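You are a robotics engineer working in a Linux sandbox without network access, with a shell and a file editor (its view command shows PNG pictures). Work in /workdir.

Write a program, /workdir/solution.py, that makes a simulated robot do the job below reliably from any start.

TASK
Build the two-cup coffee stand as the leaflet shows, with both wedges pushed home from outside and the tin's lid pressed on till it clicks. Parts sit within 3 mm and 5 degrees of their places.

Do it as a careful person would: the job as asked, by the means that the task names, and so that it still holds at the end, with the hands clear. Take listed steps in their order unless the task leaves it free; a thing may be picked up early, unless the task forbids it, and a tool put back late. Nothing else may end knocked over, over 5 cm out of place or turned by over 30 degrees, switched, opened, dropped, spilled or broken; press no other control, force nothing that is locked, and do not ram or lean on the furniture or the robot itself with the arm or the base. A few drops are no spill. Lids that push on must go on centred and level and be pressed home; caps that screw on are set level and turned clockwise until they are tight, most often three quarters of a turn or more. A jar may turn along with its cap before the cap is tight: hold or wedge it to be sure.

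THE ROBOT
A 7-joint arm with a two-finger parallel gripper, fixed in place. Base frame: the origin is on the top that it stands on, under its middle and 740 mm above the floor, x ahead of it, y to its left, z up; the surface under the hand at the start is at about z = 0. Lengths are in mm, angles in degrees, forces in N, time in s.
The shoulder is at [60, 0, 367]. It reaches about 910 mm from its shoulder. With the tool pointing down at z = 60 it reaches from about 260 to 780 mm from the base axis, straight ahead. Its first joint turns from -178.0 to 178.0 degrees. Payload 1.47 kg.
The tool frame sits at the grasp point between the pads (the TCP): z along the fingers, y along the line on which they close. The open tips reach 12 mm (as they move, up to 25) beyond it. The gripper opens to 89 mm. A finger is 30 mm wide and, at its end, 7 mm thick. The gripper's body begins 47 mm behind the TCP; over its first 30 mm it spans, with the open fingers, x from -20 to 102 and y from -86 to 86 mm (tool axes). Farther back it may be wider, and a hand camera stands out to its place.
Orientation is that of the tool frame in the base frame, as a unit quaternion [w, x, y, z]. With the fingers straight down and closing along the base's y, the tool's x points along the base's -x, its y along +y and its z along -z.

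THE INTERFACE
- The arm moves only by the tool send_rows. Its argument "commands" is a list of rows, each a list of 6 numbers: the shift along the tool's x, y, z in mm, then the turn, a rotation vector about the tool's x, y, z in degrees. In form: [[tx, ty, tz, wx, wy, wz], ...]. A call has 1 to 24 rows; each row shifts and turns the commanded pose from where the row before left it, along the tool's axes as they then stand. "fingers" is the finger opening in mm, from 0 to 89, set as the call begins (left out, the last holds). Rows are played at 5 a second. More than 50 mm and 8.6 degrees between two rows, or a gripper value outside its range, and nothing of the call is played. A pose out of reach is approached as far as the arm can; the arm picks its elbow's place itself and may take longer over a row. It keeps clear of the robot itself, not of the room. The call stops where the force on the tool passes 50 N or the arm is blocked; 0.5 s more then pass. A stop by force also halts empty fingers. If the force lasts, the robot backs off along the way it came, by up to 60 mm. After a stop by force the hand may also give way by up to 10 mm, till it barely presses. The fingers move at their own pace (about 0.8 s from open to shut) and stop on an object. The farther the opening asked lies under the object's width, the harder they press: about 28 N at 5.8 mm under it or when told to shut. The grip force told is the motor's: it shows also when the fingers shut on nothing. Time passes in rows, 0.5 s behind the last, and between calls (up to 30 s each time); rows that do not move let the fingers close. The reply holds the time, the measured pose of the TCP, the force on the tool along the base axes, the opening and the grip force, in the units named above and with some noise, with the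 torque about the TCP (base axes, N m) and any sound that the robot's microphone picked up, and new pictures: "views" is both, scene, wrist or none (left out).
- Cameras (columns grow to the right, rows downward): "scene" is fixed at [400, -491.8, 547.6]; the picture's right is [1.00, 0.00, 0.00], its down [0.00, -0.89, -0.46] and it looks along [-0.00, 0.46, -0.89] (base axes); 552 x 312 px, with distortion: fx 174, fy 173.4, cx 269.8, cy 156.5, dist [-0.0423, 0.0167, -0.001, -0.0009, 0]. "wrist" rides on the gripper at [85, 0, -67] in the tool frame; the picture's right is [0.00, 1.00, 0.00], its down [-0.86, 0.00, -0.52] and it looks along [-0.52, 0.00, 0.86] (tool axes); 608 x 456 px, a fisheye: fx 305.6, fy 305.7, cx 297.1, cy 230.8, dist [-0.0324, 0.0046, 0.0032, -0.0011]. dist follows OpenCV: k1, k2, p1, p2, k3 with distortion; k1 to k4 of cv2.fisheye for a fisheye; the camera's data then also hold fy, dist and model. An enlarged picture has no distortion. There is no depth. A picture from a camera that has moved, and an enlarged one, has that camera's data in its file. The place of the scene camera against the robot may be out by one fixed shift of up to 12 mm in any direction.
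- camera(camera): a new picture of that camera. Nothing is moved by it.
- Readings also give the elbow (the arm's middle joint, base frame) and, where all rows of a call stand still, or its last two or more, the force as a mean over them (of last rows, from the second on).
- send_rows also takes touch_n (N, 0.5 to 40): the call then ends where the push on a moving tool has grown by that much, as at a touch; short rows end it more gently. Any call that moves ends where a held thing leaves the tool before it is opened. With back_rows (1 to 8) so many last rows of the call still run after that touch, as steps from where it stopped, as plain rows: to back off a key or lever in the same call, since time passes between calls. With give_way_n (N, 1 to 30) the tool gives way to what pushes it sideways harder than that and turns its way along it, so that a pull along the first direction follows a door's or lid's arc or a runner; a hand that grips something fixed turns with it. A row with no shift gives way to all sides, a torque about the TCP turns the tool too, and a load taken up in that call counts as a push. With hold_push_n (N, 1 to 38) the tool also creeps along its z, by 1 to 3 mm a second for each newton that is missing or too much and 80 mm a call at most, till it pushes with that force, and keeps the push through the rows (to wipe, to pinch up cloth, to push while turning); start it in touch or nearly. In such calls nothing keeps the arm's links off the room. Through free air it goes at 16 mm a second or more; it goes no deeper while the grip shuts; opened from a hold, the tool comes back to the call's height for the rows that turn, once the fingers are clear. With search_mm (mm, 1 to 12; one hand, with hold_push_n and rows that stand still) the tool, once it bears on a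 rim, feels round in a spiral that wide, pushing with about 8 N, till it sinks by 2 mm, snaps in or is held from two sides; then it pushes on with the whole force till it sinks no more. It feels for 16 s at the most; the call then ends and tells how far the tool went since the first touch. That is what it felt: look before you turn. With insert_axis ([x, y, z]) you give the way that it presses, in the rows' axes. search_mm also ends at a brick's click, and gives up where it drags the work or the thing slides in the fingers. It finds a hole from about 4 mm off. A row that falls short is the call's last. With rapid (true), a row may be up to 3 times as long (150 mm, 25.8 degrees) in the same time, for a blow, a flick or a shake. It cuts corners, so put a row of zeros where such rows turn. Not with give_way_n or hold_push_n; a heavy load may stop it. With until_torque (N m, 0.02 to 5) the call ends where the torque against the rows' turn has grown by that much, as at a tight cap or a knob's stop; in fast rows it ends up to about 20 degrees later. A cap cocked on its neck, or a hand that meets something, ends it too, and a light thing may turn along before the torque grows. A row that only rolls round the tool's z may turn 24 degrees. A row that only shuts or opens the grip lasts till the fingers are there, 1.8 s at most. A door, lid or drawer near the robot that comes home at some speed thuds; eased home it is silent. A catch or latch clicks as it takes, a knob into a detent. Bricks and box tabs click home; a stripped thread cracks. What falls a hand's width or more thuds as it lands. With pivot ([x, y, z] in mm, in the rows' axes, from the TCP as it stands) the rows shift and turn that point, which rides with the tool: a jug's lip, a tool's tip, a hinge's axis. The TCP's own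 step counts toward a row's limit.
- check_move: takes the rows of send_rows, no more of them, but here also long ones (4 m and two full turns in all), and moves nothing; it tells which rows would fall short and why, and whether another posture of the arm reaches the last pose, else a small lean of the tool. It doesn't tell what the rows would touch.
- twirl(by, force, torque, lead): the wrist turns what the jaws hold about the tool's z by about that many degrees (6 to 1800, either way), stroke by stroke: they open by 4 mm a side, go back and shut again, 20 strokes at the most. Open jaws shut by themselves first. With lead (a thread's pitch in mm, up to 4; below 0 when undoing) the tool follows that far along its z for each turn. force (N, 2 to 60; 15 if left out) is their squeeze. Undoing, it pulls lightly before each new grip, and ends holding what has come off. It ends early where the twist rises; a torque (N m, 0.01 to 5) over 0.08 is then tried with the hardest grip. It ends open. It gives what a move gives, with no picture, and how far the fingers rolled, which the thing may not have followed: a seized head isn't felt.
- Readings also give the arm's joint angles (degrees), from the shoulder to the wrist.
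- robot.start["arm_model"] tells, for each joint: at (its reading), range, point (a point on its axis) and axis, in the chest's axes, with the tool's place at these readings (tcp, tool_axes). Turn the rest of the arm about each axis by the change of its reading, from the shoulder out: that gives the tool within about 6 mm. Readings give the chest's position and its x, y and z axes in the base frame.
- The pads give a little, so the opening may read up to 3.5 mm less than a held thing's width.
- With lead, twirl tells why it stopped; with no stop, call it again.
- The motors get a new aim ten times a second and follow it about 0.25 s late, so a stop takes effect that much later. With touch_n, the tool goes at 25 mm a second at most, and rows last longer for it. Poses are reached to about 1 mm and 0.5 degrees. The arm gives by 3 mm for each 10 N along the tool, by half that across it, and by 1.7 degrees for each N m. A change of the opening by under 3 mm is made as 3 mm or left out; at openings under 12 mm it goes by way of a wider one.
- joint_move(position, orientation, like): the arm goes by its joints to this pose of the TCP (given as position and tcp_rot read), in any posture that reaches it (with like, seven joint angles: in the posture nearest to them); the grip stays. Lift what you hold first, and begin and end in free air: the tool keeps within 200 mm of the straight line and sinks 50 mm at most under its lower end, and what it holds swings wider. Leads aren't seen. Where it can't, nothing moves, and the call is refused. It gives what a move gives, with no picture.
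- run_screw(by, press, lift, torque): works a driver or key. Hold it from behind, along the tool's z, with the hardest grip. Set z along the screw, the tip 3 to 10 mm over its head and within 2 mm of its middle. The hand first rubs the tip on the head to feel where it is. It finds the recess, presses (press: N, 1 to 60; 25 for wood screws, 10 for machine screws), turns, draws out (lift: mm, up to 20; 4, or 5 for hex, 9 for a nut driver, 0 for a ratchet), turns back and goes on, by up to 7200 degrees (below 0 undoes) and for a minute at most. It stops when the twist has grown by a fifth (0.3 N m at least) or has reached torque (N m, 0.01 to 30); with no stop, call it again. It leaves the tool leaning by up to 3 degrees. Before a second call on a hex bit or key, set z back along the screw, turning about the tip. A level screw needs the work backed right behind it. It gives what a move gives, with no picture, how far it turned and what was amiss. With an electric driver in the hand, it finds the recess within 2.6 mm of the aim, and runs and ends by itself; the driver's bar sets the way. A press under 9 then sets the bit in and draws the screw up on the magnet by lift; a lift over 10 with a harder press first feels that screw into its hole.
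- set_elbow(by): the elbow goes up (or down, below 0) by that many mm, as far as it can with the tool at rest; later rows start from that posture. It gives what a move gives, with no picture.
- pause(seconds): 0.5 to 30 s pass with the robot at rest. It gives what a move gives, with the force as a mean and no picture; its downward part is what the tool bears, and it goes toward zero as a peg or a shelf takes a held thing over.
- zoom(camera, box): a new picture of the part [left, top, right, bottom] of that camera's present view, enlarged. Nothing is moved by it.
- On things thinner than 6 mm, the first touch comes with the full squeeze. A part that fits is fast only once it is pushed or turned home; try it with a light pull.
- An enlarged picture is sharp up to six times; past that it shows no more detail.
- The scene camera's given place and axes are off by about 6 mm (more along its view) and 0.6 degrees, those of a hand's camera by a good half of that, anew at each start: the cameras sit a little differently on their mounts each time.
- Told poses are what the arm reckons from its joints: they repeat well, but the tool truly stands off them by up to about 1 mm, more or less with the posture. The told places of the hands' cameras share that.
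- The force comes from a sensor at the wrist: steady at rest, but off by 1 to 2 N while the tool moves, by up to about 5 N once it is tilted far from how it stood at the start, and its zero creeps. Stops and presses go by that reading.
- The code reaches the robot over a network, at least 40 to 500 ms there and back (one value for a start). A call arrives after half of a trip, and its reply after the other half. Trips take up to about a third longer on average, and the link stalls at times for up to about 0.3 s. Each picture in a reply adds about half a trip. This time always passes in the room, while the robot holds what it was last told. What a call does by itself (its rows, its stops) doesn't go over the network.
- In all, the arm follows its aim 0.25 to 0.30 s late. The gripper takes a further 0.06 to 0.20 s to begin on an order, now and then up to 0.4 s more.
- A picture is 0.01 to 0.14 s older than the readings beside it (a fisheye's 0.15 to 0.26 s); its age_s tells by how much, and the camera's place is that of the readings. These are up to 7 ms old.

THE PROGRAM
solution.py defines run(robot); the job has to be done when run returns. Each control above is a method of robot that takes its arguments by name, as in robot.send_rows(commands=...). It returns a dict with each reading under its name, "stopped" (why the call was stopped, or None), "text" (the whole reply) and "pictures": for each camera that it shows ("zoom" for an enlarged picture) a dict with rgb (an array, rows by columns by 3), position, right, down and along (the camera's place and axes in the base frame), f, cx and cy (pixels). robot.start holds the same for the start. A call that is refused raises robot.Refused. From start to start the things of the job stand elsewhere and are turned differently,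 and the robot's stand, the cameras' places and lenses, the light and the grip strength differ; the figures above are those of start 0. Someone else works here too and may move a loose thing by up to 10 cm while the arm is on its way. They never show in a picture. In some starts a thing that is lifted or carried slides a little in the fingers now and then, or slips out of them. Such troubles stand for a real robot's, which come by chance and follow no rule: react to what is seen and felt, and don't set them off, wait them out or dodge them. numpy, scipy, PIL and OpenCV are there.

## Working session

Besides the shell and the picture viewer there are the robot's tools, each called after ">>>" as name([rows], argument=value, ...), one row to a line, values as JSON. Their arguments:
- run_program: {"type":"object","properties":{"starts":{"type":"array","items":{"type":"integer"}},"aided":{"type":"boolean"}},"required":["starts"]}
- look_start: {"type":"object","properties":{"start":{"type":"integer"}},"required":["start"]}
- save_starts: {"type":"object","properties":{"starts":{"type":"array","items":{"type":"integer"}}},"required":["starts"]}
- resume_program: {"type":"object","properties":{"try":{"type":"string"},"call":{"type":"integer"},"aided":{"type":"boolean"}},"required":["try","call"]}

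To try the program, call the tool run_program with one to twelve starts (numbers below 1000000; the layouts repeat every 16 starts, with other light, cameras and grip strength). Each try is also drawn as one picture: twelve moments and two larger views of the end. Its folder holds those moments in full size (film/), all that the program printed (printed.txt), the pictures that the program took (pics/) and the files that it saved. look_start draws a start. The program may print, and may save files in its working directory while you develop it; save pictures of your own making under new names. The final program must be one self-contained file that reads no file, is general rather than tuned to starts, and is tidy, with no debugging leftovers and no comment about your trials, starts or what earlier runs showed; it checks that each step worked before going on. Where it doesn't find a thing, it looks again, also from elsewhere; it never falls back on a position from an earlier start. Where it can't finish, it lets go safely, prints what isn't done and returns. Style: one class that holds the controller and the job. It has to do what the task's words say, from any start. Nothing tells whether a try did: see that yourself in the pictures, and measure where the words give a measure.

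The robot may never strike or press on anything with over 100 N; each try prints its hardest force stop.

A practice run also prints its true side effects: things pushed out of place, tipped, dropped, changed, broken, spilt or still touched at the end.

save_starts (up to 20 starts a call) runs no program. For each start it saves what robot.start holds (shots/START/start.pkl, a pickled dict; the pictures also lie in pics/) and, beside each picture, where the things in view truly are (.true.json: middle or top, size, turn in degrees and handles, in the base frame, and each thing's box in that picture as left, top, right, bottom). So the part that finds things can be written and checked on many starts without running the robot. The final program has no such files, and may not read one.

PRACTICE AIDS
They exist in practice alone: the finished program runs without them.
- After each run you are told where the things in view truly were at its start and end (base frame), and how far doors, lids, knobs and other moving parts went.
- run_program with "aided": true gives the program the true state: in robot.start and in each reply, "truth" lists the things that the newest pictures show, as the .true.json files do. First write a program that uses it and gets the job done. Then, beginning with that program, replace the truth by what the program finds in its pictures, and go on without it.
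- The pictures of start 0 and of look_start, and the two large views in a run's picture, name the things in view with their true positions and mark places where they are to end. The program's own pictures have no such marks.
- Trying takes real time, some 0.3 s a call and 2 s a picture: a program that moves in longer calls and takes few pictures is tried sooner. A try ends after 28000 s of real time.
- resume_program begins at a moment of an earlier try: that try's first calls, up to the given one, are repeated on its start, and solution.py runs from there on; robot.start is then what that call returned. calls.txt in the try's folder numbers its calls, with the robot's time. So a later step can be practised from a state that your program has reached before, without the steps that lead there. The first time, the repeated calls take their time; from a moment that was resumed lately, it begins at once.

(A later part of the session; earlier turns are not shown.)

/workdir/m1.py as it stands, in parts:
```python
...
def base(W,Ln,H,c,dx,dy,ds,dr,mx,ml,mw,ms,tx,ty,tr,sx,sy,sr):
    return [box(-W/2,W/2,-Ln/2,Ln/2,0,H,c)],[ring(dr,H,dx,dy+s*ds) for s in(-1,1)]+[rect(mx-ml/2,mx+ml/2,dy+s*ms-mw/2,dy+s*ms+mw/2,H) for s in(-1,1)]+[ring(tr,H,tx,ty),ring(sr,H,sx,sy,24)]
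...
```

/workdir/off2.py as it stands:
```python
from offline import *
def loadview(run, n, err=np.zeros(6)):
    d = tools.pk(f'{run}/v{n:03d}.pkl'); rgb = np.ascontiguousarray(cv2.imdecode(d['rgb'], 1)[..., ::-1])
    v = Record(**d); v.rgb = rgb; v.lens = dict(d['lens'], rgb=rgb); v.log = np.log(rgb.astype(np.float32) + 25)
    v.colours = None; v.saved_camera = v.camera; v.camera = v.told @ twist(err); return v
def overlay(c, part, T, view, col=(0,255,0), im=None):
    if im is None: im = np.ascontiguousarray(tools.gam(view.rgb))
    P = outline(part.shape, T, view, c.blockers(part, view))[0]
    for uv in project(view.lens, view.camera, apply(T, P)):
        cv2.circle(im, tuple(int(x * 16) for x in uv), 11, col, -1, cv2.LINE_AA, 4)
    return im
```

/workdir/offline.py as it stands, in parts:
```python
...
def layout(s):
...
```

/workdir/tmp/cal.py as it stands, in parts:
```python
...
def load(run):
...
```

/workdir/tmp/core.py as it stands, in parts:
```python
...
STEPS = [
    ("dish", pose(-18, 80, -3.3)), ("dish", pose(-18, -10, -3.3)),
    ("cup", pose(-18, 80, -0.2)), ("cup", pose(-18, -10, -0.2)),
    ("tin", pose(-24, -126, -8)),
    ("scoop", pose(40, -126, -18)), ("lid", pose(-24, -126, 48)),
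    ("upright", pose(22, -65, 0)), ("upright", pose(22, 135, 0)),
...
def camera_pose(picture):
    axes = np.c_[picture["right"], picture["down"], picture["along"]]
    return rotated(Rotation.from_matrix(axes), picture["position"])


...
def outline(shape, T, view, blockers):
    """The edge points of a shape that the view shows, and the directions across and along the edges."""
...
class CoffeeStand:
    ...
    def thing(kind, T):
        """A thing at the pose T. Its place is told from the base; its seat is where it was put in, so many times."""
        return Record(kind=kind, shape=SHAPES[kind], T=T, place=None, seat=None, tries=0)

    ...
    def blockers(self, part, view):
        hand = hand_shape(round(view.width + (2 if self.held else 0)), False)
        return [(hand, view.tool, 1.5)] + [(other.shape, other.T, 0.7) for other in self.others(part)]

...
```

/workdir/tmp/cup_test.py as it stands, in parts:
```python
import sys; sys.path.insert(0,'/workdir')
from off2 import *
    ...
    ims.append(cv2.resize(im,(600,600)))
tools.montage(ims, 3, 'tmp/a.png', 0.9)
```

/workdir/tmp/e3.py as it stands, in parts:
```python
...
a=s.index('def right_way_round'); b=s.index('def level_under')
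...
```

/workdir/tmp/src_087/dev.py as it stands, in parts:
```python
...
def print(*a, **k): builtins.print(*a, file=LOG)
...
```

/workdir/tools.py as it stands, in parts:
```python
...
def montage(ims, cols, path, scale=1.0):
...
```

>>> run_program(starts=[121,122,123,124,125,126,127,128,129,130,131,132])

```text
start 121: the program ran to its end; ended at 1549 s after 843 calls; force stops 0; side effects: none; picture: runs/092_start121/film.png
truly, at the start (base frame, mm): drip dish middle [327.0, -492.0, 8.0], turned -86.0 degrees; enamel cup middle [109.0, -482.0, 29.0], turned -58.0 degrees; stand upright middle [440.0, 195.0, 116.0], turned -90.0 degrees; locking wedge middle [197.0, -127.0, 12.0], turned -120.0 degrees; brass collar middle [214.0, -732.0, 11.0], turned -74.0 degrees; flannel coffee sock middle [433.0, -542.0, 72.0], turned -90.0 degrees; drip dish middle [302.0, -595.0, 8.0], turned -59.0 degrees; enamel cup middle [161.0, -575.0, 29.0], turned -85.0 degrees; stand upright middle [440.0, 130.0, 116.0], turned -90.0 degrees; locking wedge middle [188.0, -285.0, 12.0], turned 89.0 degrees; brass collar middle [321.0, -719.0, 11.0], turned -97.0 degrees; flannel coffee sock middle [433.0, -628.0, 72.0], turned -90.0 degrees; name rail middle [375.0, 95.0, 36.0], turned -90.0 degrees; stand top board middle [220.0, 111.0, 7.0], turned -72.0 degrees; painted crest middle [445.0, 55.0, 42.0], turned -90.0 degrees; wooden coffee scoop middle [448.0, -17.0, 62.0], turned -90.0 degrees
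truly, at the end (base frame, mm): stand upright middle [337.0, -115.0, 120.0], turned -90.0 degrees; locking wedge middle [329.0, -115.0, 215.0], turned -90.0 degrees; brass collar middle [297.0, -261.0, 200.0], turned -53.0 degrees; flannel coffee sock middle [271.0, -171.0, 173.0], turned -90.0 degrees; drip dish middle [298.0, -260.0, 32.0], turned -54.0 degrees; enamel cup middle [285.0, -259.0, 57.0], turned -91.0 degrees; stand upright middle [337.0, -315.0, 120.0], turned -91.0 degrees; locking wedge middle [328.0, -314.0, 215.0], turned 89.0 degrees; brass collar middle [298.0, -171.0, 200.0], turned -73.0 degrees; flannel coffee sock middle [271.0, -260.0, 173.0], turned -90.0 degrees; name rail middle [354.0, -215.0, 164.0], turned -90.0 degrees; stand top board middle [313.0, -215.0, 195.0], turned -90.0 degrees; painted crest middle [351.0, -215.0, 220.0], turned -89.0 degrees; wooden coffee scoop middle [358.0, -376.0, 66.0], turned -90.0 degrees; small coffee tin middle [292.0, -377.0, 51.0], turned -113.0 degrees; coffee tin lid middle [292.0, -377.0, 90.0], turned -64.0 degrees

start 122: the program ran to its end; ended at 1309 s after 863 calls; force stops 0; side effects: none; picture: runs/092_start122/film.png
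truly, at the start (base frame, mm): drip dish middle [293.0, -472.0, 8.0], turned -100.0 degrees; enamel cup middle [169.0, -500.0, 29.0], turned -80.0 degrees; stand upright middle [440.0, 195.0, 116.0], turned -90.0 degrees; locking wedge middle [132.0, -154.0, 12.0], turned -68.0 degrees; brass collar middle [184.0, -715.0, 11.0], turned -68.0 degrees; flannel coffee sock middle [433.0, -542.0, 72.0], turned -90.0 degrees; drip dish middle [286.0, -611.0, 8.0], turned -87.0 degrees; enamel cup middle [126.0, -614.0, 29.0], turned -60.0 degrees; stand upright middle [440.0, 130.0, 116.0], turned -90.0 degrees; locking wedge middle [203.0, -187.0, 12.0], turned 73.0 degrees; brass collar middle [353.0, -721.0, 11.0], turned -104.0 degrees; flannel coffee sock middle [433.0, -628.0, 72.0], turned -90.0 degrees; name rail middle [375.0, 95.0, 36.0], turned -90.0 degrees; stand top board middle [250.0, 107.0, 7.0], turned -79.0 degrees; painted crest middle [445.0, 55.0, 42.0], turned -90.0 degrees; wooden coffee scoop middle [448.0, -17.0, 62.0], turned -90.0 degrees
truly, at the end (base frame, mm): stand upright middle [337.0, -115.0, 120.0], turned -90.0 degrees; locking wedge middle [328.0, -314.0, 215.0], turned 90.0 degrees; brass collar middle [296.0, -259.0, 200.0], turned -48.0 degrees; flannel coffee sock middle [269.0, -170.0, 173.0], turned -90.0 degrees; drip dish middle [298.0, -260.0, 32.0], turned -92.0 degrees; enamel cup middle [286.0, -259.0, 57.0], turned -89.0 degrees; stand upright middle [337.0, -315.0, 120.0], turned -90.0 degrees; locking wedge middle [328.0, -116.0, 215.0], turned -90.0 degrees; brass collar middle [296.0, -170.0, 200.0], turned -75.0 degrees; flannel coffee sock middle [269.0, -260.0, 173.0], turned -90.0 degrees; name rail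 middle [353.0, -215.0, 164.0], turned -90.0 degrees; stand top board middle [312.0, -215.0, 195.0], turned -90.0 degrees; painted crest middle [350.0, -215.0, 220.0], turned -90.0 degrees; wooden coffee scoop middle [358.0, -376.0, 66.0], turned -90.0 degrees; small coffee tin middle [292.0, -376.0, 51.0], turned -112.0 degrees; coffee tin lid middle [292.0, -376.0, 90.0], turned -81.0 degrees
Trying again, since the dish slipped out of the fingers.

start 123: the program ran to its end; ended at 1231 s after 805 calls; force stops 0; side effects: none; picture: runs/092_start123/film.png
truly, at the start (base frame, mm): drip dish middle [299.0, -488.0, 8.0], turned -70.0 degrees; enamel cup middle [168.0, -510.0, 29.0], turned -67.0 degrees; stand upright middle [440.0, 195.0, 116.0], turned -90.0 degrees; locking wedge middle [143.0, -185.0, 12.0], turned -66.0 degrees; brass collar middle [161.0, -698.0, 11.0], turned -104.0 degrees; flannel coffee sock middle [433.0, -542.0, 72.0], turned -90.0 degrees; drip dish middle [279.0, -605.0, 8.0], turned -84.0 degrees; enamel cup middle [173.0, -605.0, 29.0], turned -110.0 degrees; stand upright middle [440.0, 130.0, 116.0], turned -90.0 degrees; locking wedge middle [205.0, -206.0, 12.0], turned 88.0 degrees; brass collar middle [311.0, -707.0, 11.0], turned -97.0 degrees; flannel coffee sock middle [433.0, -628.0, 72.0], turned -90.0 degrees; name rail middle [375.0, 95.0, 36.0], turned -90.0 degrees; stand top board middle [247.0, 101.0, 7.0], turned -83.0 degrees; painted crest middle [445.0, 55.0, 42.0], turned -90.0 degrees; wooden coffee scoop middle [448.0, -17.0, 62.0], turned -90.0 degrees
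truly, at the end (base frame, mm): drip dish middle [297.0, -170.0, 32.0], turned -42.0 degrees; enamel cup middle [286.0, -170.0, 57.0], turned -90.0 degrees; stand upright middle [337.0, -115.0, 120.0], turned -90.0 degrees; locking wedge middle [328.0, -314.0, 215.0], turned 90.0 degrees; brass collar middle [297.0, -261.0, 200.0], turned -13.0 degrees; flannel coffee sock middle [270.0, -170.0, 173.0], turned -90.0 degrees; drip dish middle [297.0, -259.0, 32.0], turned -39.0 degrees; enamel cup middle [285.0, -259.0, 57.0], turned -89.0 degrees; stand upright middle [337.0, -315.0, 120.0], turned -90.0 degrees; locking wedge middle [328.0, -116.0, 215.0], turned -90.0 degrees; brass collar middle [297.0, -170.0, 200.0], turned 20.0 degrees; flannel coffee sock middle [271.0, -262.0, 173.0], turned -90.0 degrees; name rail middle [353.0, -215.0, 164.0], turned -90.0 degrees; stand top board middle [312.0, -215.0, 195.0], turned -90.0 degrees; painted crest middle [351.0, -215.0, 220.0], turned -90.0 degrees; wooden coffee scoop middle [357.0, -375.0, 66.0], turned -89.0 degrees
Trying again, since the dish slipped out of the fingers.

start 124: the program ran to its end; ended at 1379 s after 873 calls; force stops 0; side effects: none; picture: runs/092_start124/film.png
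truly, at the start (base frame, mm): drip dish middle [322.0, -479.0, 8.0], turned -87.0 degrees; enamel cup middle [193.0, -511.0, 29.0], turned -76.0 degrees; stand upright middle [440.0, 195.0, 116.0], turned -90.0 degrees; locking wedge middle [117.0, -148.0, 12.0], turned -112.0 degrees; brass collar middle [104.0, -691.0, 11.0], turned -70.0 degrees; flannel coffee sock middle [433.0, -542.0, 72.0], turned -90.0 degrees; drip dish middle [295.0, -574.0, 8.0], turned -100.0 degrees; enamel cup middle [148.0, -596.0, 29.0], turned -89.0 degrees; stand upright middle [440.0, 130.0, 116.0], turned -90.0 degrees; locking wedge middle [183.0, -200.0, 12.0], turned 107.0 degrees; brass collar middle [251.0, -705.0, 11.0], turned -112.0 degrees; flannel coffee sock middle [433.0, -628.0, 72.0], turned -90.0 degrees; name rail middle [375.0, 95.0, 36.0], turned -90.0 degrees; stand top board middle [219.0, 123.0, 7.0], turned -108.0 degrees; painted crest middle [445.0, 55.0, 42.0], turned -90.0 degrees; wooden coffee scoop middle [448.0, -17.0, 62.0], turned -90.0 degrees
truly, at the end (base frame, mm): stand upright middle [337.0, -115.0, 120.0], turned -90.0 degrees; locking wedge middle [328.0, -115.0, 215.0], turned -90.0 degrees; brass collar middle [297.0, -260.0, 200.0], turned 23.0 degrees; flannel coffee sock middle [269.0, -169.0, 173.0], turned -90.0 degrees; drip dish middle [297.0, -261.0, 32.0], turned -97.0 degrees; enamel cup middle [286.0, -260.0, 57.0], turned -90.0 degrees; stand upright middle [337.0, -315.0, 120.0], turned -90.0 degrees; locking wedge middle [328.0, -314.0, 215.0], turned 90.0 degrees; brass collar middle [297.0, -170.0, 200.0], turned 34.0 degrees; flannel coffee sock middle [271.0, -260.0, 173.0], turned -90.0 degrees; stand top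 board middle [312.0, -215.0, 195.0], turned -90.0 degrees; painted crest middle [351.0, -215.0, 220.0], turned -90.0 degrees; wooden coffee scoop middle [358.0, -376.0, 66.0], turned -90.0 degrees; small coffee tin middle [291.0, -377.0, 51.0], turned -96.0 degrees; coffee tin lid middle [291.0, -377.0, 90.0], turned -112.0 degrees; coffee stand base middle [315.0, -250.0, 14.0], turned -90.0 degrees

start 125: the program ran to its end; ended at 1485 s after 818 calls; force stops 0; side effects: none; picture: runs/092_start125/film.png
truly, at the start (base frame, mm): drip dish middle [320.0, -499.0, 8.0], turned -95.0 degrees; enamel cup middle [223.0, -473.0, 29.0], turned -101.0 degrees; stand upright middle [440.0, 195.0, 116.0], turned -90.0 degrees; locking wedge middle [177.0, -135.0, 12.0], turned -83.0 degrees; brass collar middle [109.0, -639.0, 11.0], turned -112.0 degrees; flannel coffee sock middle [434.0, -542.0, 72.0], turned -90.0 degrees; drip dish middle [290.0, -591.0, 8.0], turned -95.0 degrees; enamel cup middle [108.0, -494.0, 29.0], turned -117.0 degrees; stand upright middle [440.0, 130.0, 116.0], turned -90.0 degrees; locking wedge middle [146.0, -215.0, 12.0], turned 93.0 degrees; brass collar middle [204.0, -707.0, 11.0], turned -73.0 degrees; flannel coffee sock middle [434.0, -628.0, 72.0], turned -90.0 degrees; name rail middle [375.0, 95.0, 36.0], turned -90.0 degrees; stand top board middle [216.0, 112.0, 7.0], turned -98.0 degrees; painted crest middle [445.0, 55.0, 42.0], turned -90.0 degrees; wooden coffee scoop middle [448.0, -17.0, 62.0], turned -90.0 degrees
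truly, at the end (base frame, mm): stand upright middle [337.0, -115.0, 120.0], turned -90.0 degrees; locking wedge middle [328.0, -314.0, 215.0], turned 90.0 degrees; brass collar middle [297.0, -170.0, 200.0], turned -84.0 degrees; flannel coffee sock middle [270.0, -170.0, 173.0], turned -90.0 degrees; drip dish middle [297.0, -259.0, 32.0], turned -93.0 degrees; enamel cup middle [286.0, -259.0, 57.0], turned -89.0 degrees; stand upright middle [337.0, -315.0, 120.0], turned -90.0 degrees; locking wedge middle [328.0, -115.0, 215.0], turned -90.0 degrees; brass collar middle [296.0, -260.0, 200.0], turned -42.0 degrees; flannel coffee sock middle [269.0, -260.0, 173.0], turned -90.0 degrees; name rail middle [353.0, -215.0, 164.0], turned -90.0 degrees; stand top board middle [312.0, -215.0, 195.0], turned -90.0 degrees; painted crest middle [351.0, -215.0, 220.0], turned -90.0 degrees; wooden coffee scoop middle [357.0, -376.0, 66.0], turned -90.0 degrees; small coffee tin middle [292.0, -377.0, 51.0], turned -131.0 degrees; coffee tin lid middle [292.0, -377.0, 90.0], turned -70.0 degrees

start 126: the program ran to its end; ended at 1227 s after 817 calls; force stops 0; side effects: none; picture: runs/092_start126/film.png
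truly, at the start (base frame, mm): drip dish middle [206.0, -501.0, 8.0], turned -121.0 degrees; enamel cup middle [88.0, -468.0, 29.0], turned -108.0 degrees; stand upright middle [440.0, 195.0, 116.0], turned -90.0 degrees; locking wedge middle [157.0, -159.0, 12.0], turned -91.0 degrees; brass collar middle [188.0, -711.0, 11.0], turned -89.0 degrees; flannel coffee sock middle [433.0, -542.0, 72.0], turned -90.0 degrees; drip dish middle [312.0, -501.0, 8.0], turned -80.0 degrees; enamel cup middle [144.0, -608.0, 29.0], turned -91.0 degrees; stand upright middle [440.0, 130.0, 116.0], turned -90.0 degrees; locking wedge middle [199.0, -165.0, 12.0], turned 60.0 degrees; brass collar middle [337.0, -733.0, 11.0], turned -82.0 degrees; flannel coffee sock middle [433.0, -628.0, 72.0], turned -90.0 degrees; name rail middle [375.0, 95.0, 36.0], turned -90.0 degrees; stand top board middle [221.0, 117.0, 7.0], turned -79.0 degrees; painted crest middle [445.0, 55.0, 42.0], turned -90.0 degrees; wooden coffee scoop middle [448.0, -17.0, 62.0], turned -90.0 degrees
truly, at the end (base frame, mm): drip dish middle [297.0, -260.0, 32.0], turned -121.0 degrees; enamel cup middle [287.0, -170.0, 57.0], turned -91.0 degrees; stand upright middle [337.0, -115.0, 120.0], turned -90.0 degrees; locking wedge middle [328.0, -116.0, 215.0], turned -90.0 degrees; brass collar middle [297.0, -170.0, 200.0], turned 60.0 degrees; flannel coffee sock middle [271.0, -169.0, 173.0], turned -90.0 degrees; drip dish middle [297.0, -170.0, 32.0], turned -82.0 degrees; enamel cup middle [285.0, -260.0, 57.0], turned -90.0 degrees; stand upright middle [337.0, -315.0, 120.0], turned -90.0 degrees; locking wedge middle [328.0, -314.0, 215.0], turned 90.0 degrees; brass collar middle [298.0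, -260.0, 200.0], turned 39.0 degrees; flannel coffee sock middle [271.0, -260.0, 173.0], turned -90.0 degrees; name rail middle [353.0, -215.0, 164.0], turned -90.0 degrees; stand top board middle [313.0, -215.0, 195.0], turned -90.0 degrees; painted crest middle [351.0, -215.0, 220.0], turned -90.0 degrees; wooden coffee scoop middle [358.0, -376.0, 66.0], turned -90.0 degrees

start 127: the program ran to its end; ended at 1364 s after 836 calls; force stops 0; side effects: none; picture: runs/092_start127/film.png
truly, at the start (base frame, mm): drip dish middle [321.0, -486.0, 8.0], turned -90.0 degrees; enamel cup middle [79.0, -367.0, 29.0], turned -65.0 degrees; stand upright middle [440.0, 195.0, 116.0], turned -90.0 degrees; locking wedge middle [173.0, -106.0, 12.0], turned -83.0 degrees; brass collar middle [187.0, -724.0, 11.0], turned -121.0 degrees; flannel coffee sock middle [433.0, -542.0, 72.0], turned -90.0 degrees; drip dish middle [322.0, -579.0, 8.0], turned -86.0 degrees; enamel cup middle [94.0, -577.0, 29.0], turned -83.0 degrees; stand upright middle [440.0, 130.0, 116.0], turned -90.0 degrees; locking wedge middle [177.0, -214.0, 12.0], turned 86.0 degrees; brass collar middle [216.0, -617.0, 11.0], turned -63.0 degrees; flannel coffee sock middle [433.0, -628.0, 72.0], turned -90.0 degrees; name rail middle [375.0, 95.0, 36.0], turned -90.0 degrees; stand top board middle [207.0, 125.0, 7.0], turned -88.0 degrees; painted crest middle [445.0, 55.0, 42.0], turned -90.0 degrees; wooden coffee scoop middle [448.0, -17.0, 62.0], turned -90.0 degrees
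truly, at the end (base frame, mm): stand upright middle [337.0, -115.0, 120.0], turned -90.0 degrees; locking wedge middle [328.0, -314.0, 215.0], turned 90.0 degrees; brass collar middle [297.0, -260.0, 200.0], turned -90.0 degrees; flannel coffee sock middle [270.0, -170.0, 173.0], turned -90.0 degrees; drip dish middle [297.0, -261.0, 32.0], turned -87.0 degrees; enamel cup middle [286.0, -260.0, 57.0], turned -88.0 degrees; stand upright middle [337.0, -315.0, 120.0], turned -90.0 degrees; locking wedge middle [328.0, -115.0, 215.0], turned -90.0 degrees; brass collar middle [297.0, -170.0, 200.0], turned 27.0 degrees; flannel coffee sock middle [271.0, -261.0, 173.0], turned -90.0 degrees; name rail middle [353.0, -215.0, 164.0], turned -90.0 degrees; stand top board middle [312.0, -215.0, 195.0], turned -90.0 degrees; painted crest middle [351.0, -215.0, 220.0], turned -90.0 degrees; wooden coffee scoop middle [358.0, -376.0, 66.0], turned -90.0 degrees; small coffee tin middle [292.0, -377.0, 51.0], turned -85.0 degrees; coffee tin lid middle [292.0, -377.0, 90.0], turned -89.0 degrees
Trying again, since the upright slipped out of the fingers.

start 128: the program ran to its end; ended at 1349 s after 790 calls; force stops 0; side effects: none; picture: runs/092_start128/film.png
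truly, at the start (base frame, mm): drip dish middle [319.0, -499.0, 8.0], turned -92.0 degrees; enamel cup middle [89.0, -437.0, 29.0], turned -98.0 degrees; stand upright middle [440.0, 195.0, 116.0], turned -90.0 degrees; locking wedge middle [166.0, -117.0, 12.0], turned -71.0 degrees; brass collar middle [174.0, -677.0, 11.0], turned -53.0 degrees; flannel coffee sock middle [433.0, -542.0, 72.0], turned -90.0 degrees; drip dish middle [320.0, -595.0, 8.0], turned -90.0 degrees; enamel cup middle [221.0, -531.0, 29.0], turned -107.0 degrees; stand upright middle [440.0, 130.0, 116.0], turned -90.0 degrees; locking wedge middle [204.0, -253.0, 12.0], turned 97.0 degrees; brass collar middle [359.0, -718.0, 11.0], turned -63.0 degrees; flannel coffee sock middle [433.0, -628.0, 72.0], turned -90.0 degrees; name rail middle [375.0, 95.0, 36.0], turned -90.0 degrees; stand top board middle [226.0, 75.0, 7.0], turned -103.0 degrees; painted crest middle [445.0, 55.0, 42.0], turned -90.0 degrees; wooden coffee scoop middle [448.0, -17.0, 62.0], turned -90.0 degrees
truly, at the end (base frame, mm): stand upright middle [337.0, -115.0, 120.0], turned -90.0 degrees; locking wedge middle [328.0, -116.0, 215.0], turned -90.0 degrees; brass collar middle [298.0, -170.0, 200.0], turned 37.0 degrees; flannel coffee sock middle [272.0, -170.0, 173.0], turned -90.0 degrees; drip dish middle [297.0, -261.0, 32.0], turned -90.0 degrees; enamel cup middle [285.0, -260.0, 57.0], turned -89.0 degrees; stand upright middle [337.0, -315.0, 120.0], turned -90.0 degrees; locking wedge middle [328.0, -314.0, 215.0], turned 90.0 degrees; brass collar middle [297.0, -260.0, 200.0], turned 50.0 degrees; flannel coffee sock middle [271.0, -261.0, 173.0], turned -90.0 degrees; name rail middle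 [354.0, -215.0, 164.0], turned -90.0 degrees; stand top board middle [313.0, -215.0, 195.0], turned -90.0 degrees; painted crest middle [351.0, -216.0, 220.0], turned -90.0 degrees; wooden coffee scoop middle [358.0, -376.0, 66.0], turned -90.0 degrees; small coffee tin middle [291.0, -377.0, 51.0], turned -80.0 degrees; coffee tin lid middle [291.0, -377.0, 90.0], turned -95.0 degrees

start 129: the program ran to its end; ended at 1350 s after 783 calls; force stops 0; side effects: none; picture: runs/092_start129/film.png
truly, at the start (base frame, mm): drip dish middle [321.0, -502.0, 8.0], turned -84.0 degrees; enamel cup middle [95.0, -457.0, 29.0], turned -95.0 degrees; stand upright middle [440.0, 195.0, 116.0], turned -90.0 degrees; locking wedge middle [150.0, -154.0, 12.0], turned -82.0 degrees; brass collar middle [113.0, -679.0, 11.0], turned -62.0 degrees; flannel coffee sock middle [433.0, -542.0, 72.0], turned -90.0 degrees; drip dish middle [324.0, -641.0, 8.0], turned -82.0 degrees; enamel cup middle [222.0, -508.0, 29.0], turned -97.0 degrees; stand upright middle [440.0, 130.0, 116.0], turned -90.0 degrees; locking wedge middle [196.0, -317.0, 12.0], turned 74.0 degrees; brass collar middle [225.0, -610.0, 11.0], turned -79.0 degrees; flannel coffee sock middle [433.0, -628.0, 72.0], turned -90.0 degrees; name rail middle [375.0, 95.0, 36.0], turned -90.0 degrees; stand top board middle [200.0, 83.0, 7.0], turned -81.0 degrees; painted crest middle [445.0, 55.0, 42.0], turned -90.0 degrees; wooden coffee scoop middle [448.0, -17.0, 62.0], turned -90.0 degrees
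truly, at the end (base frame, mm): drip dish middle [297.0, -169.0, 32.0], turned -28.0 degrees; enamel cup middle [285.0, -170.0, 57.0], turned -89.0 degrees; stand upright middle [337.0, -115.0, 120.0], turned -90.0 degrees; locking wedge middle [328.0, -115.0, 215.0], turned -90.0 degrees; brass collar middle [296.0, -260.0, 200.0], turned -35.0 degrees; flannel coffee sock middle [270.0, -171.0, 173.0], turned -90.0 degrees; drip dish middle [297.0, -261.0, 32.0], turned -59.0 degrees; enamel cup middle [286.0, -260.0, 57.0], turned -90.0 degrees; stand upright middle [337.0, -315.0, 120.0], turned -90.0 degrees; locking wedge middle [328.0, -314.0, 215.0], turned 90.0 degrees; brass collar middle [297.0, -171.0, 200.0], turned -78.0 degrees; flannel coffee sock middle [269.0, -261.0, 173.0], turned -90.0 degrees; name rail middle [353.0, -215.0, 164.0], turned -90.0 degrees; stand top board middle [312.0, -215.0, 195.0], turned -90.0 degrees; painted crest middle [351.0, -215.0, 220.0], turned -90.0 degrees; wooden coffee scoop middle [357.0, -377.0, 66.0], turned -90.0 degrees

start 130: the program ran to its end; ended at 1590 s after 960 calls; force stops 0; side effects: none; picture: runs/092_start130/film.png
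truly, at the start (base frame, mm): drip dish middle [293.0, -504.0, 8.0], turned -81.0 degrees; enamel cup middle [82.0, -439.0, 29.0], turned -86.0 degrees; stand upright middle [440.0, 195.0, 116.0], turned -90.0 degrees; locking wedge middle [88.0, -182.0, 12.0], turned -57.0 degrees; brass collar middle [157.0, -723.0, 11.0], turned -81.0 degrees; flannel coffee sock middle [433.0, -542.0, 72.0], turned -90.0 degrees; drip dish middle [300.0, -629.0, 8.0], turned -81.0 degrees; enamel cup middle [141.0, -593.0, 29.0], turned -113.0 degrees; stand upright middle [440.0, 130.0, 116.0], turned -90.0 degrees; locking wedge middle [200.0, -306.0, 12.0], turned 86.0 degrees; brass collar middle [270.0, -722.0, 11.0], turned -87.0 degrees; flannel coffee sock middle [433.0, -628.0, 72.0], turned -90.0 degrees; name rail middle [375.0, 95.0, 36.0], turned -90.0 degrees; stand top board middle [206.0, 70.0, 7.0], turned -92.0 degrees; painted crest middle [445.0, 55.0, 42.0], turned -90.0 degrees; wooden coffee scoop middle [448.0, -17.0, 62.0], turned -90.0 degrees
truly, at the end (base frame, mm): drip dish middle [297.0, -170.0, 32.0], turned -85.0 degrees; enamel cup middle [286.0, -170.0, 57.0], turned -90.0 degrees; stand upright middle [337.0, -115.0, 120.0], turned -90.0 degrees; locking wedge middle [328.0, -314.0, 215.0], turned 90.0 degrees; brass collar middle [297.0, -261.0, 200.0], turned -47.0 degrees; flannel coffee sock middle [271.0, -170.0, 173.0], turned -90.0 degrees; drip dish middle [297.0, -260.0, 32.0], turned -83.0 degrees; enamel cup middle [286.0, -260.0, 57.0], turned -90.0 degrees; stand upright middle [337.0, -315.0, 120.0], turned -90.0 degrees; locking wedge middle [328.0, -116.0, 215.0], turned -90.0 degrees; brass collar middle [298.0,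 -170.0, 200.0], turned 59.0 degrees; flannel coffee sock middle [271.0, -260.0, 173.0], turned -90.0 degrees; stand top board middle [313.0, -215.0, 195.0], turned -90.0 degrees; painted crest middle [351.0, -216.0, 220.0], turned -90.0 degrees; wooden coffee scoop middle [358.0, -376.0, 66.0], turned -90.0 degrees; small coffee tin middle [291.0, -377.0, 51.0], turned 57.0 degrees
Trying again, since the cup slipped out of the fingers.
Trying again, since the board slipped out of the fingers.

start 131: the program ran to its end; ended at 1477 s after 834 calls; force stops 0; side effects: none; picture: runs/092_start131/film.png
truly, at the start (base frame, mm): drip dish middle [300.0, -479.0, 8.0], turned -98.0 degrees; enamel cup middle [88.0, -462.0, 29.0], turned -67.0 degrees; stand upright middle [440.0, 195.0, 116.0], turned -90.0 degrees; locking wedge middle [123.0, -173.0, 12.0], turned -68.0 degrees; brass collar middle [233.0, -695.0, 11.0], turned -86.0 degrees; flannel coffee sock middle [433.0, -542.0, 72.0], turned -90.0 degrees; drip dish middle [251.0, -589.0, 8.0], turned -106.0 degrees; enamel cup middle [121.0, -567.0, 29.0], turned -98.0 degrees; stand upright middle [440.0, 130.0, 116.0], turned -90.0 degrees; locking wedge middle [186.0, -195.0, 12.0], turned 61.0 degrees; brass collar middle [375.0, -719.0, 11.0], turned -104.0 degrees; flannel coffee sock middle [433.0, -628.0, 72.0], turned -90.0 degrees; name rail middle [375.0, 95.0, 36.0], turned -90.0 degrees; stand top board middle [234.0, 112.0, 7.0], turned -105.0 degrees; painted crest middle [445.0, 55.0, 42.0], turned -90.0 degrees; wooden coffee scoop middle [448.0, -17.0, 62.0], turned -90.0 degrees
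truly, at the end (base frame, mm): drip dish middle [297.0, -171.0, 32.0], turned -101.0 degrees; enamel cup middle [286.0, -169.0, 57.0], turned -90.0 degrees; stand upright middle [337.0, -115.0, 120.0], turned -90.0 degrees; locking wedge middle [328.0, -116.0, 215.0], turned -90.0 degrees; brass collar middle [297.0, -170.0, 200.0], turned -30.0 degrees; flannel coffee sock middle [270.0, -170.0, 173.0], turned -90.0 degrees; drip dish middle [297.0, -260.0, 32.0], turned -105.0 degrees; enamel cup middle [285.0, -260.0, 57.0], turned -90.0 degrees; stand upright middle [337.0, -315.0, 120.0], turned -90.0 degrees; locking wedge middle [328.0, -314.0, 215.0], turned 90.0 degrees; brass collar middle [296.0, -260.0, 200.0], turned -46.0 degrees; flannel coffee sock middle [270.0, -259.0, 173.0], turned -90.0 degrees; name rail middle [353.0, -215.0, 164.0], turned -90.0 degrees; stand top board middle [312.0, -215.0, 195.0], turned -90.0 degrees; painted crest middle [351.0, -215.0, 220.0], turned -90.0 degrees; wooden coffee scoop middle [357.0, -376.0, 66.0], turned -91.0 degrees
Trying again, since the sock slipped out of the fingers.

start 132: the program ran to its end; ended at 1598 s after 850 calls; force stops 0; side effects: none; picture: runs/092_start132/film.png
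truly, at the start (base frame, mm): drip dish middle [292.0, -509.0, 8.0], turned -89.0 degrees; enamel cup middle [161.0, -476.0, 29.0], turned -110.0 degrees; stand upright middle [440.0, 195.0, 116.0], turned -90.0 degrees; locking wedge middle [131.0, -173.0, 12.0], turned -73.0 degrees; brass collar middle [214.0, -725.0, 11.0], turned -113.0 degrees; flannel coffee sock middle [433.0, -542.0, 72.0], turned -90.0 degrees; drip dish middle [307.0, -600.0, 8.0], turned -97.0 degrees; enamel cup middle [180.0, -594.0, 29.0], turned -81.0 degrees; stand upright middle [440.0, 130.0, 116.0], turned -90.0 degrees; locking wedge middle [183.0, -182.0, 12.0], turned 108.0 degrees; brass collar middle [312.0, -721.0, 11.0], turned -102.0 degrees; flannel coffee sock middle [433.0, -628.0, 72.0], turned -90.0 degrees; name rail middle [375.0, 95.0, 36.0], turned -90.0 degrees; stand top board middle [241.0, 97.0, 7.0], turned -86.0 degrees; painted crest middle [445.0, 55.0, 42.0], turned -90.0 degrees; wooden coffee scoop middle [448.0, -17.0, 62.0], turned -90.0 degrees
truly, at the end (base frame, mm): drip dish middle [297.0, -171.0, 32.0], turned -93.0 degrees; enamel cup middle [286.0, -170.0, 57.0], turned -90.0 degrees; stand upright middle [337.0, -115.0, 120.0], turned -90.0 degrees; locking wedge middle [328.0, -116.0, 215.0], turned -90.0 degrees; brass collar middle [297.0, -261.0, 201.0], turned 4.0 degrees; flannel coffee sock middle [271.0, -172.0, 173.0], turned -90.0 degrees; drip dish middle [296.0, -260.0, 32.0], turned -96.0 degrees; enamel cup middle [286.0, -261.0, 57.0], turned -90.0 degrees; stand upright middle [337.0, -316.0, 120.0], turned -90.0 degrees; locking wedge middle [328.0, -315.0, 215.0], turned 90.0 degrees; brass collar middle [298.0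, -172.0, 201.0], turned 15.0 degrees; flannel coffee sock middle [271.0, -262.0, 173.0], turned -90.0 degrees; name rail middle [353.0, -215.0, 164.0], turned -90.0 degrees; stand top board middle [313.0, -216.0, 195.0], turned -90.0 degrees; painted crest middle [351.0, -216.0, 220.0], turned -90.0 degrees; wooden coffee scoop middle [358.0, -376.0, 66.0], turned -90.0 degrees
Trying again, since the collar slipped out of the fingers.
```

```bash
cd /workdir && cp -r src tmp/src_092; ls runs/092_start121/film; cat > tmp/hidden.py <<'E'
"""For each try: the latest own picture in which each unlisted part shows, fitted against its nominal place."""
import sys; sys.path.insert(0,'/workdir')
from off2 import *
def pic(f):
    lens = {k: np.array(v) if isinstance(v, list) else v for k, v in json.load(open(f[:-3]+'json')).items()}
    rgb = np.ascontiguousarray(cv2.imread(f)[..., ::-1]); lens['rgb'] = rgb
    told = camera_pose(lens)
    return Record(lens=lens, rgb=rgb, log=np.log(rgb.astype(np.float32) + 25), told=told, camera=told, width=60, colours=None, tool=told @ inv(c.mount))
c = layout(0); ims = []
need = {121:[2],122:[2],124:[2,9],125:[2],127:[2],128:[2],123:[6],126:[6],129:[6],130:[6,9],131:[6],132:[6]}
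for s, idx in need.items():
    F = sorted(glob.glob(f'runs/092_start{s}/pics/*zoom.png'), key=lambda f:int(f.split('/')[-1].split('_')[0]))
    c.things = [c.base] + [c.thing(k, c.base.T @ p) for k, p in STEPS]
    for i in idx:
        part = c.things[1+i]; best = None
        for back, f in enumerate(F[::-1][:22]):
            v = pic(f)
            allp = outline(part.shape, part.T, v, [])[0]
            P = outline(part.shape, part.T, v, c.blockers(part, v))[0]
            score = len(P) * (1 - 0.02*back)
            if best is None or score > best[0]: best = (score, back, f, v)
        _, back, f, v = best
        im = overlay(c, part, part.T, v); im = cv2.resize(im, (500,500))
        cv2.putText(im, f'{s} {part.kind} -{back}', (5,35), 0, 1.1, (255,255,0), 2); ims.append(im)
tools.montage(ims, 5, 'tmp/a.png', 0.66)
E
python tmp/hidden.py
```

```text
00_0s.png
01_36s.png
02_124s.png
03_184s.png
04_256s.png
05_355s.png
06_546s.png
07_748s.png
08_924s.png
09_1083s.png
10_1338s.png
11_1549s.png
```

View /workdir/tmp/a.png

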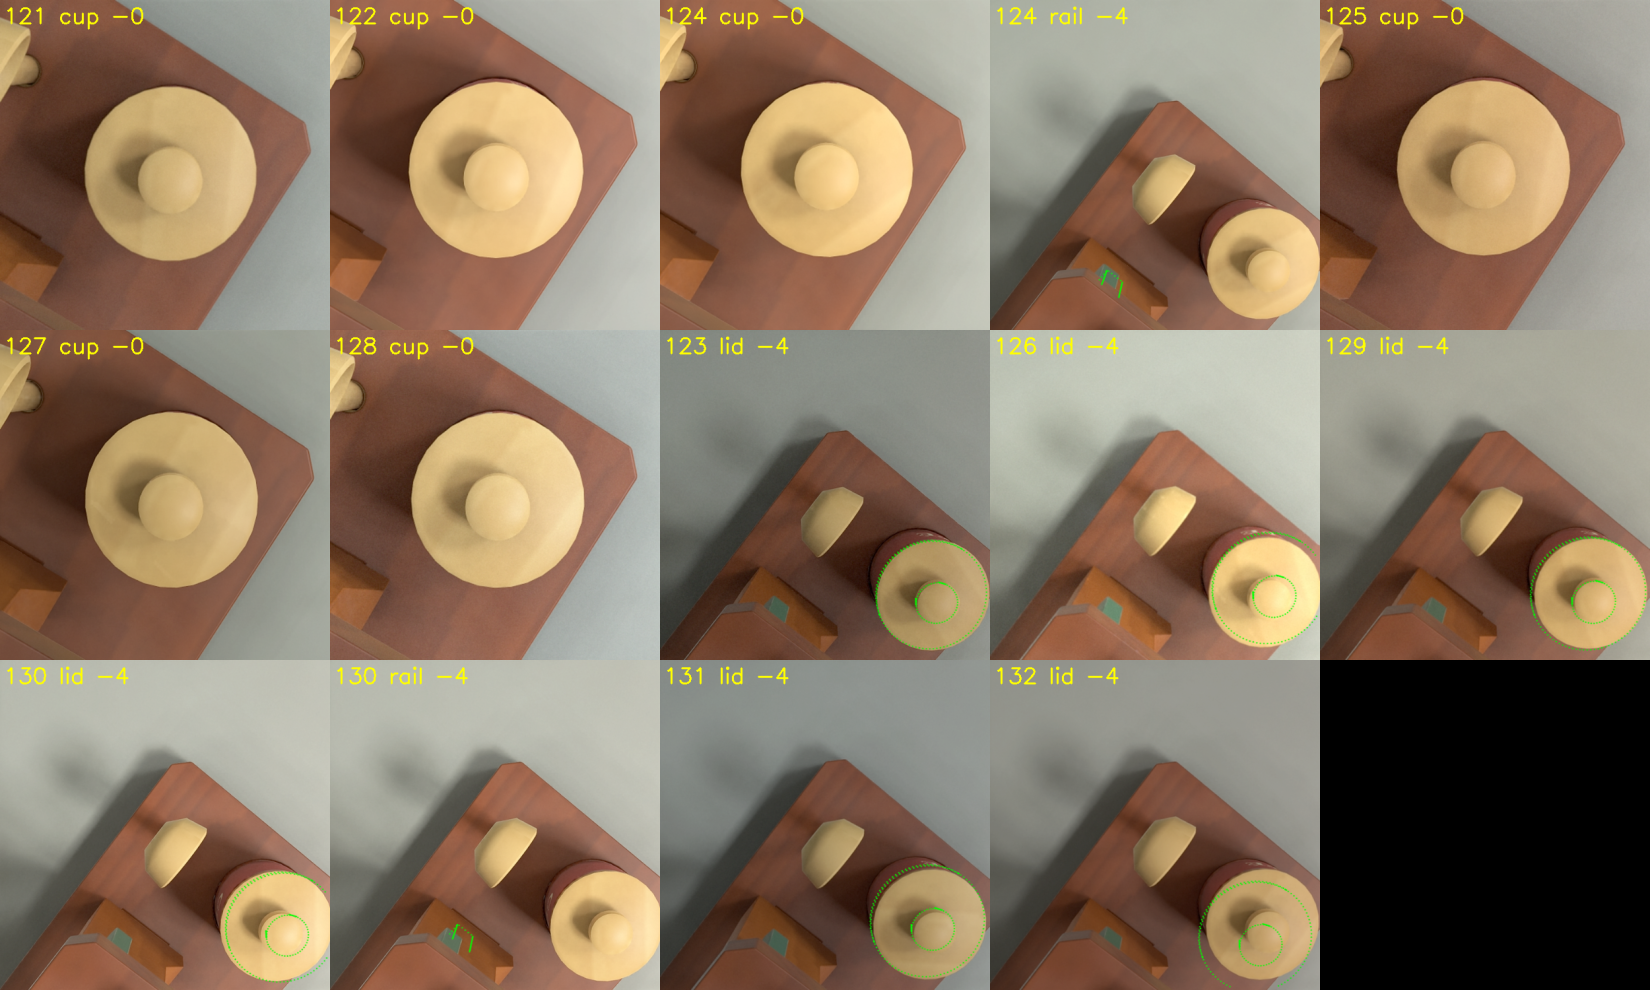

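```bash
cd /workdir && python - <<'E'
import cv2,glob,numpy as np
from tools import montage
ims=[]
for s in (121,122,124,125,127,128):
    f=sorted(glob.glob(f'runs/092_start{s}/film/*.png'))[-1]
    im=cv2.imread(f); print(s,im.shape)
    im=cv2.resize(im,(828,468),interpolation=cv2.INTER_CUBIC); im=(255*(im/255.)**0.75).astype('uint8'); cv2.putText(im,str(s),(5,30),0,1,(0,255,255),2); ims.append(im[...,::-1])
montage(ims,2,'tmp/a.png',0.9)
E
```

```text
121 (400, 640, 3)
122 (400, 640, 3)
124 (400, 640, 3)
125 (400, 640, 3)
127 (400, 640, 3)
128 (400, 640, 3)
```

View /workdir/tmp/a.png

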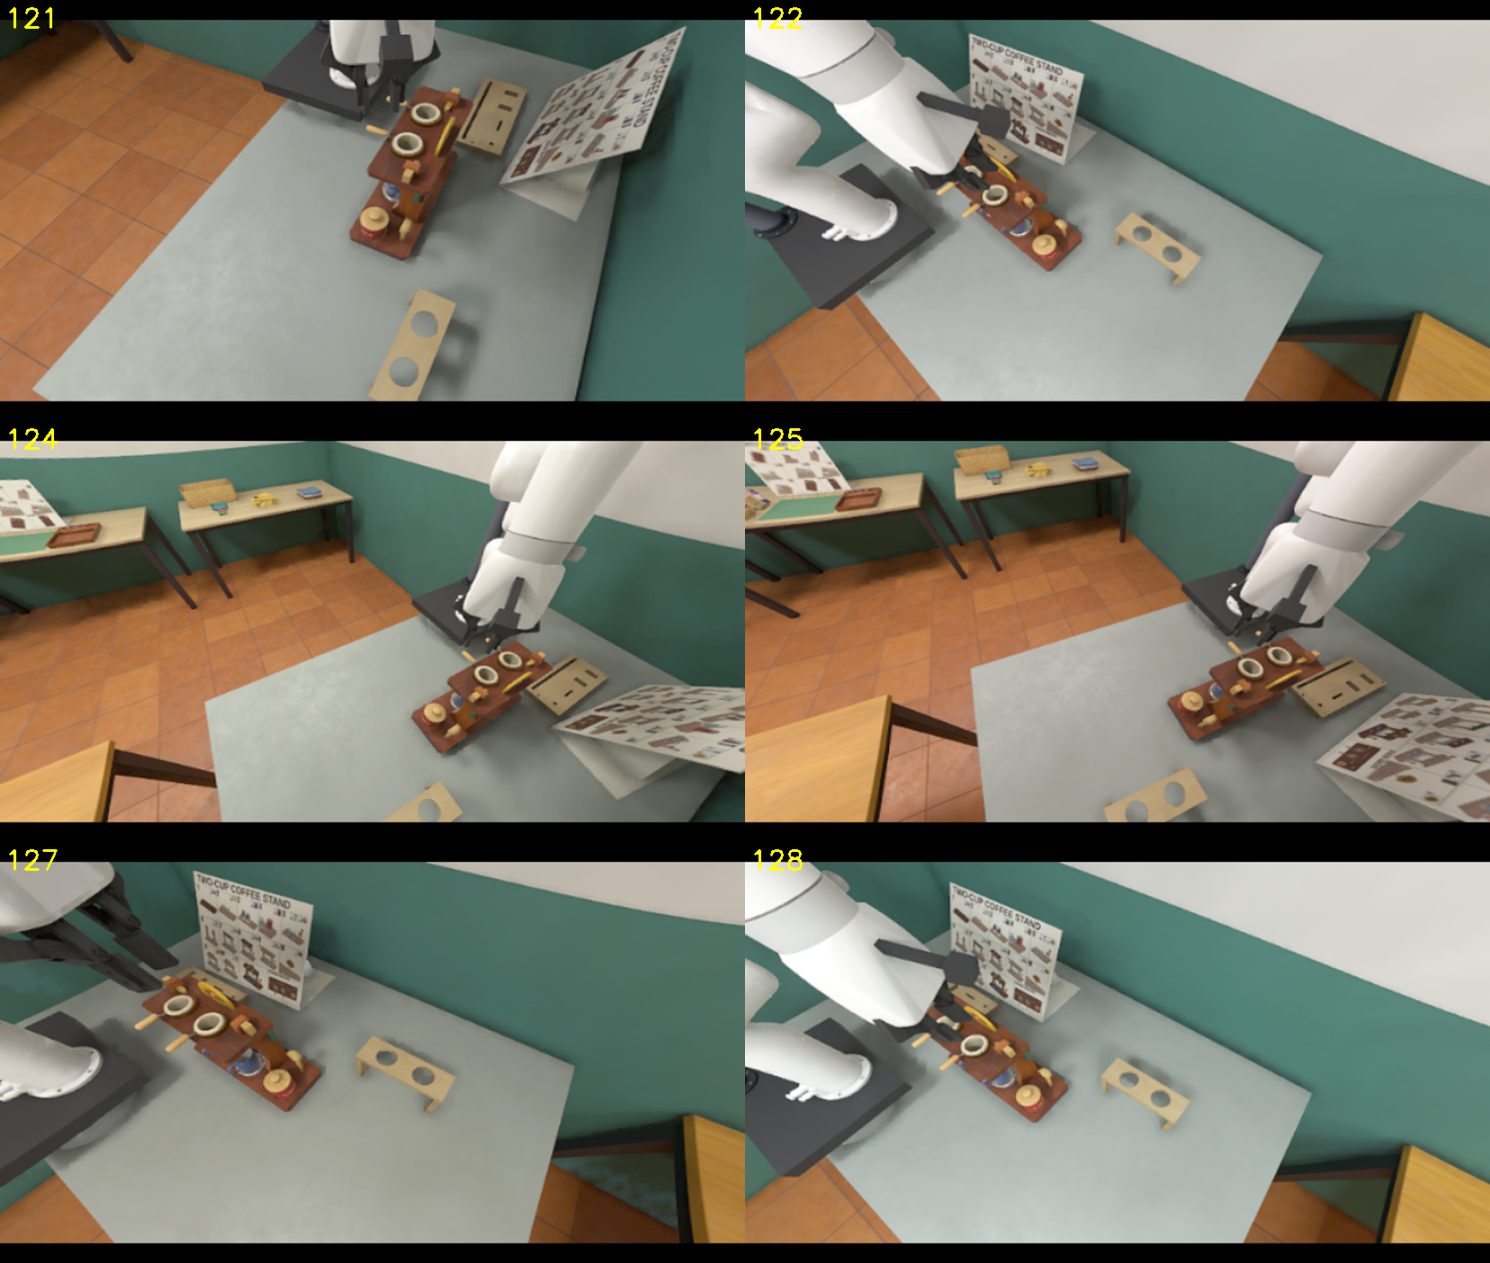

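```bash
cd /workdir && cat > solution.py <<'E'
def run(robot):
    robot.joint_move(position=[170.8, -328.7, 380.0], orientation=[0, 0, 1, 0], like=[-76.1, -25.0, 4.1, 136.7, 1.9, 68.2, 107.0])
    truth = robot.camera(camera="wrist")["truth"]
    print([(t["name"].split()[-1], t["centre"], t["yaw"]) for t in truth if t["name"].split()[-1] in ("cup", "dish", "rail", "tin", "lid", "base")])
    print("tilts", [(t["name"].split()[-1], t["tilt"]) for t in truth if t.get("tilt")])
E
```

```text
(no output)
```

>>> resume_program(try="092_start127", call=836, aided=true)

```text
start 127: the program ran to its end; ended at 1367 s after 2 calls; force stops 0; side effects: none; picture: runs/093_start127/film.png
truly, at the start (base frame, mm): drip dish middle [321.0, -486.0, 8.0], turned -90.0 degrees; enamel cup middle [79.0, -367.0, 29.0], turned -65.0 degrees; stand upright middle [440.0, 195.0, 116.0], turned -90.0 degrees; locking wedge middle [173.0, -106.0, 12.0], turned -83.0 degrees; brass collar middle [187.0, -724.0, 11.0], turned -121.0 degrees; flannel coffee sock middle [433.0, -542.0, 72.0], turned -90.0 degrees; drip dish middle [322.0, -579.0, 8.0], turned -86.0 degrees; enamel cup middle [94.0, -577.0, 29.0], turned -83.0 degrees; stand upright middle [440.0, 130.0, 116.0], turned -90.0 degrees; locking wedge middle [177.0, -214.0, 12.0], turned 86.0 degrees; brass collar middle [216.0, -617.0, 11.0], turned -63.0 degrees; flannel coffee sock middle [433.0, -628.0, 72.0], turned -90.0 degrees; name rail middle [375.0, 95.0, 36.0], turned -90.0 degrees; stand top board middle [207.0, 125.0, 7.0], turned -88.0 degrees; painted crest middle [445.0, 55.0, 42.0], turned -90.0 degrees; wooden coffee scoop middle [448.0, -17.0, 62.0], turned -90.0 degrees
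truly, at the end (base frame, mm): drip dish middle [298.0, -170.0, 32.0], turned -80.0 degrees; enamel cup middle [288.0, -169.0, 57.0], turned -91.0 degrees; stand upright middle [337.0, -115.0, 120.0], turned -90.0 degrees; locking wedge middle [328.0, -314.0, 215.0], turned 90.0 degrees; brass collar middle [297.0, -260.0, 200.0], turned -90.0 degrees; flannel coffee sock middle [270.0, -170.0, 173.0], turned -90.0 degrees; drip dish middle [297.0, -261.0, 32.0], turned -87.0 degrees; enamel cup middle [286.0, -260.0, 57.0], turned -88.0 degrees; stand upright middle [337.0, -315.0, 120.0], turned -90.0 degrees; locking wedge middle [328.0, -115.0, 215.0], turned -90.0 degrees; brass collar middle [297.0, -170.0, 200.0], turned 27.0 degrees; flannel coffee sock middle [271.0, -261.0, 173.0], turned -90.0 degrees; name rail middle [353.0, -215.0, 164.0], turned -90.0 degrees; stand top board middle [312.0, -215.0, 195.0], turned -90.0 degrees; painted crest middle [351.0, -215.0, 220.0], turned -90.0 degrees; wooden coffee scoop middle [358.0, -376.0, 66.0], turned -90.0 degrees
[('dish', [298.0, -170.0, 32.0], -80.0), ('cup', [288.0, -169.0, 57.0], -91.0), ('dish', [297.0, -261.0, 32.0], -87.0), ('cup', [286.0, -260.0, 57.0], -88.0), ('rail', [353.0, -215.0, 164.0], -90.0)]
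tilts [('wedge', 1)]
```

>>> resume_program(try="092_start128", call=790, aided=true)

```text
start 128: the program ran to its end; ended at 1352 s after 2 calls; force stops 0; side effects: none; picture: runs/094_start128/film.png
truly, at the start (base frame, mm): drip dish middle [319.0, -499.0, 8.0], turned -92.0 degrees; enamel cup middle [89.0, -437.0, 29.0], turned -98.0 degrees; stand upright middle [440.0, 195.0, 116.0], turned -90.0 degrees; locking wedge middle [166.0, -117.0, 12.0], turned -71.0 degrees; brass collar middle [174.0, -677.0, 11.0], turned -53.0 degrees; flannel coffee sock middle [433.0, -542.0, 72.0], turned -90.0 degrees; drip dish middle [320.0, -595.0, 8.0], turned -90.0 degrees; enamel cup middle [221.0, -531.0, 29.0], turned -107.0 degrees; stand upright middle [440.0, 130.0, 116.0], turned -90.0 degrees; locking wedge middle [204.0, -253.0, 12.0], turned 97.0 degrees; brass collar middle [359.0, -718.0, 11.0], turned -63.0 degrees; flannel coffee sock middle [433.0, -628.0, 72.0], turned -90.0 degrees; name rail middle [375.0, 95.0, 36.0], turned -90.0 degrees; stand top board middle [226.0, 75.0, 7.0], turned -103.0 degrees; painted crest middle [445.0, 55.0, 42.0], turned -90.0 degrees; wooden coffee scoop middle [448.0, -17.0, 62.0], turned -90.0 degrees
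truly, at the end (base frame, mm): drip dish middle [298.0, -171.0, 32.0], turned 123.0 degrees; enamel cup middle [286.0, -170.0, 57.0], turned -90.0 degrees; stand upright middle [337.0, -115.0, 120.0], turned -90.0 degrees; locking wedge middle [328.0, -116.0, 215.0], turned -90.0 degrees; brass collar middle [298.0, -170.0, 200.0], turned 37.0 degrees; flannel coffee sock middle [272.0, -170.0, 173.0], turned -90.0 degrees; drip dish middle [297.0, -261.0, 32.0], turned -90.0 degrees; enamel cup middle [285.0, -260.0, 57.0], turned -89.0 degrees; stand upright middle [337.0, -315.0, 120.0], turned -90.0 degrees; locking wedge middle [328.0, -314.0, 215.0], turned 90.0 degrees; brass collar middle [297.0, -260.0, 200.0], turned 50.0 degrees; flannel coffee sock middle [271.0, -261.0, 173.0], turned -90.0 degrees; name rail middle [354.0, -215.0, 164.0], turned -90.0 degrees; stand top board middle [313.0, -215.0, 195.0], turned -90.0 degrees; painted crest middle [351.0, -216.0, 220.0], turned -90.0 degrees; wooden coffee scoop middle [358.0, -376.0, 66.0], turned -90.0 degrees
[('dish', [298.0, -171.0, 32.0], 123.0), ('cup', [286.0, -170.0, 57.0], -90.0), ('dish', [297.0, -261.0, 32.0], -90.0), ('cup', [285.0, -260.0, 57.0], -89.0), ('rail', [354.0, -215.0, 164.0], -90.0)]
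tilts [('wedge', 1)]
```

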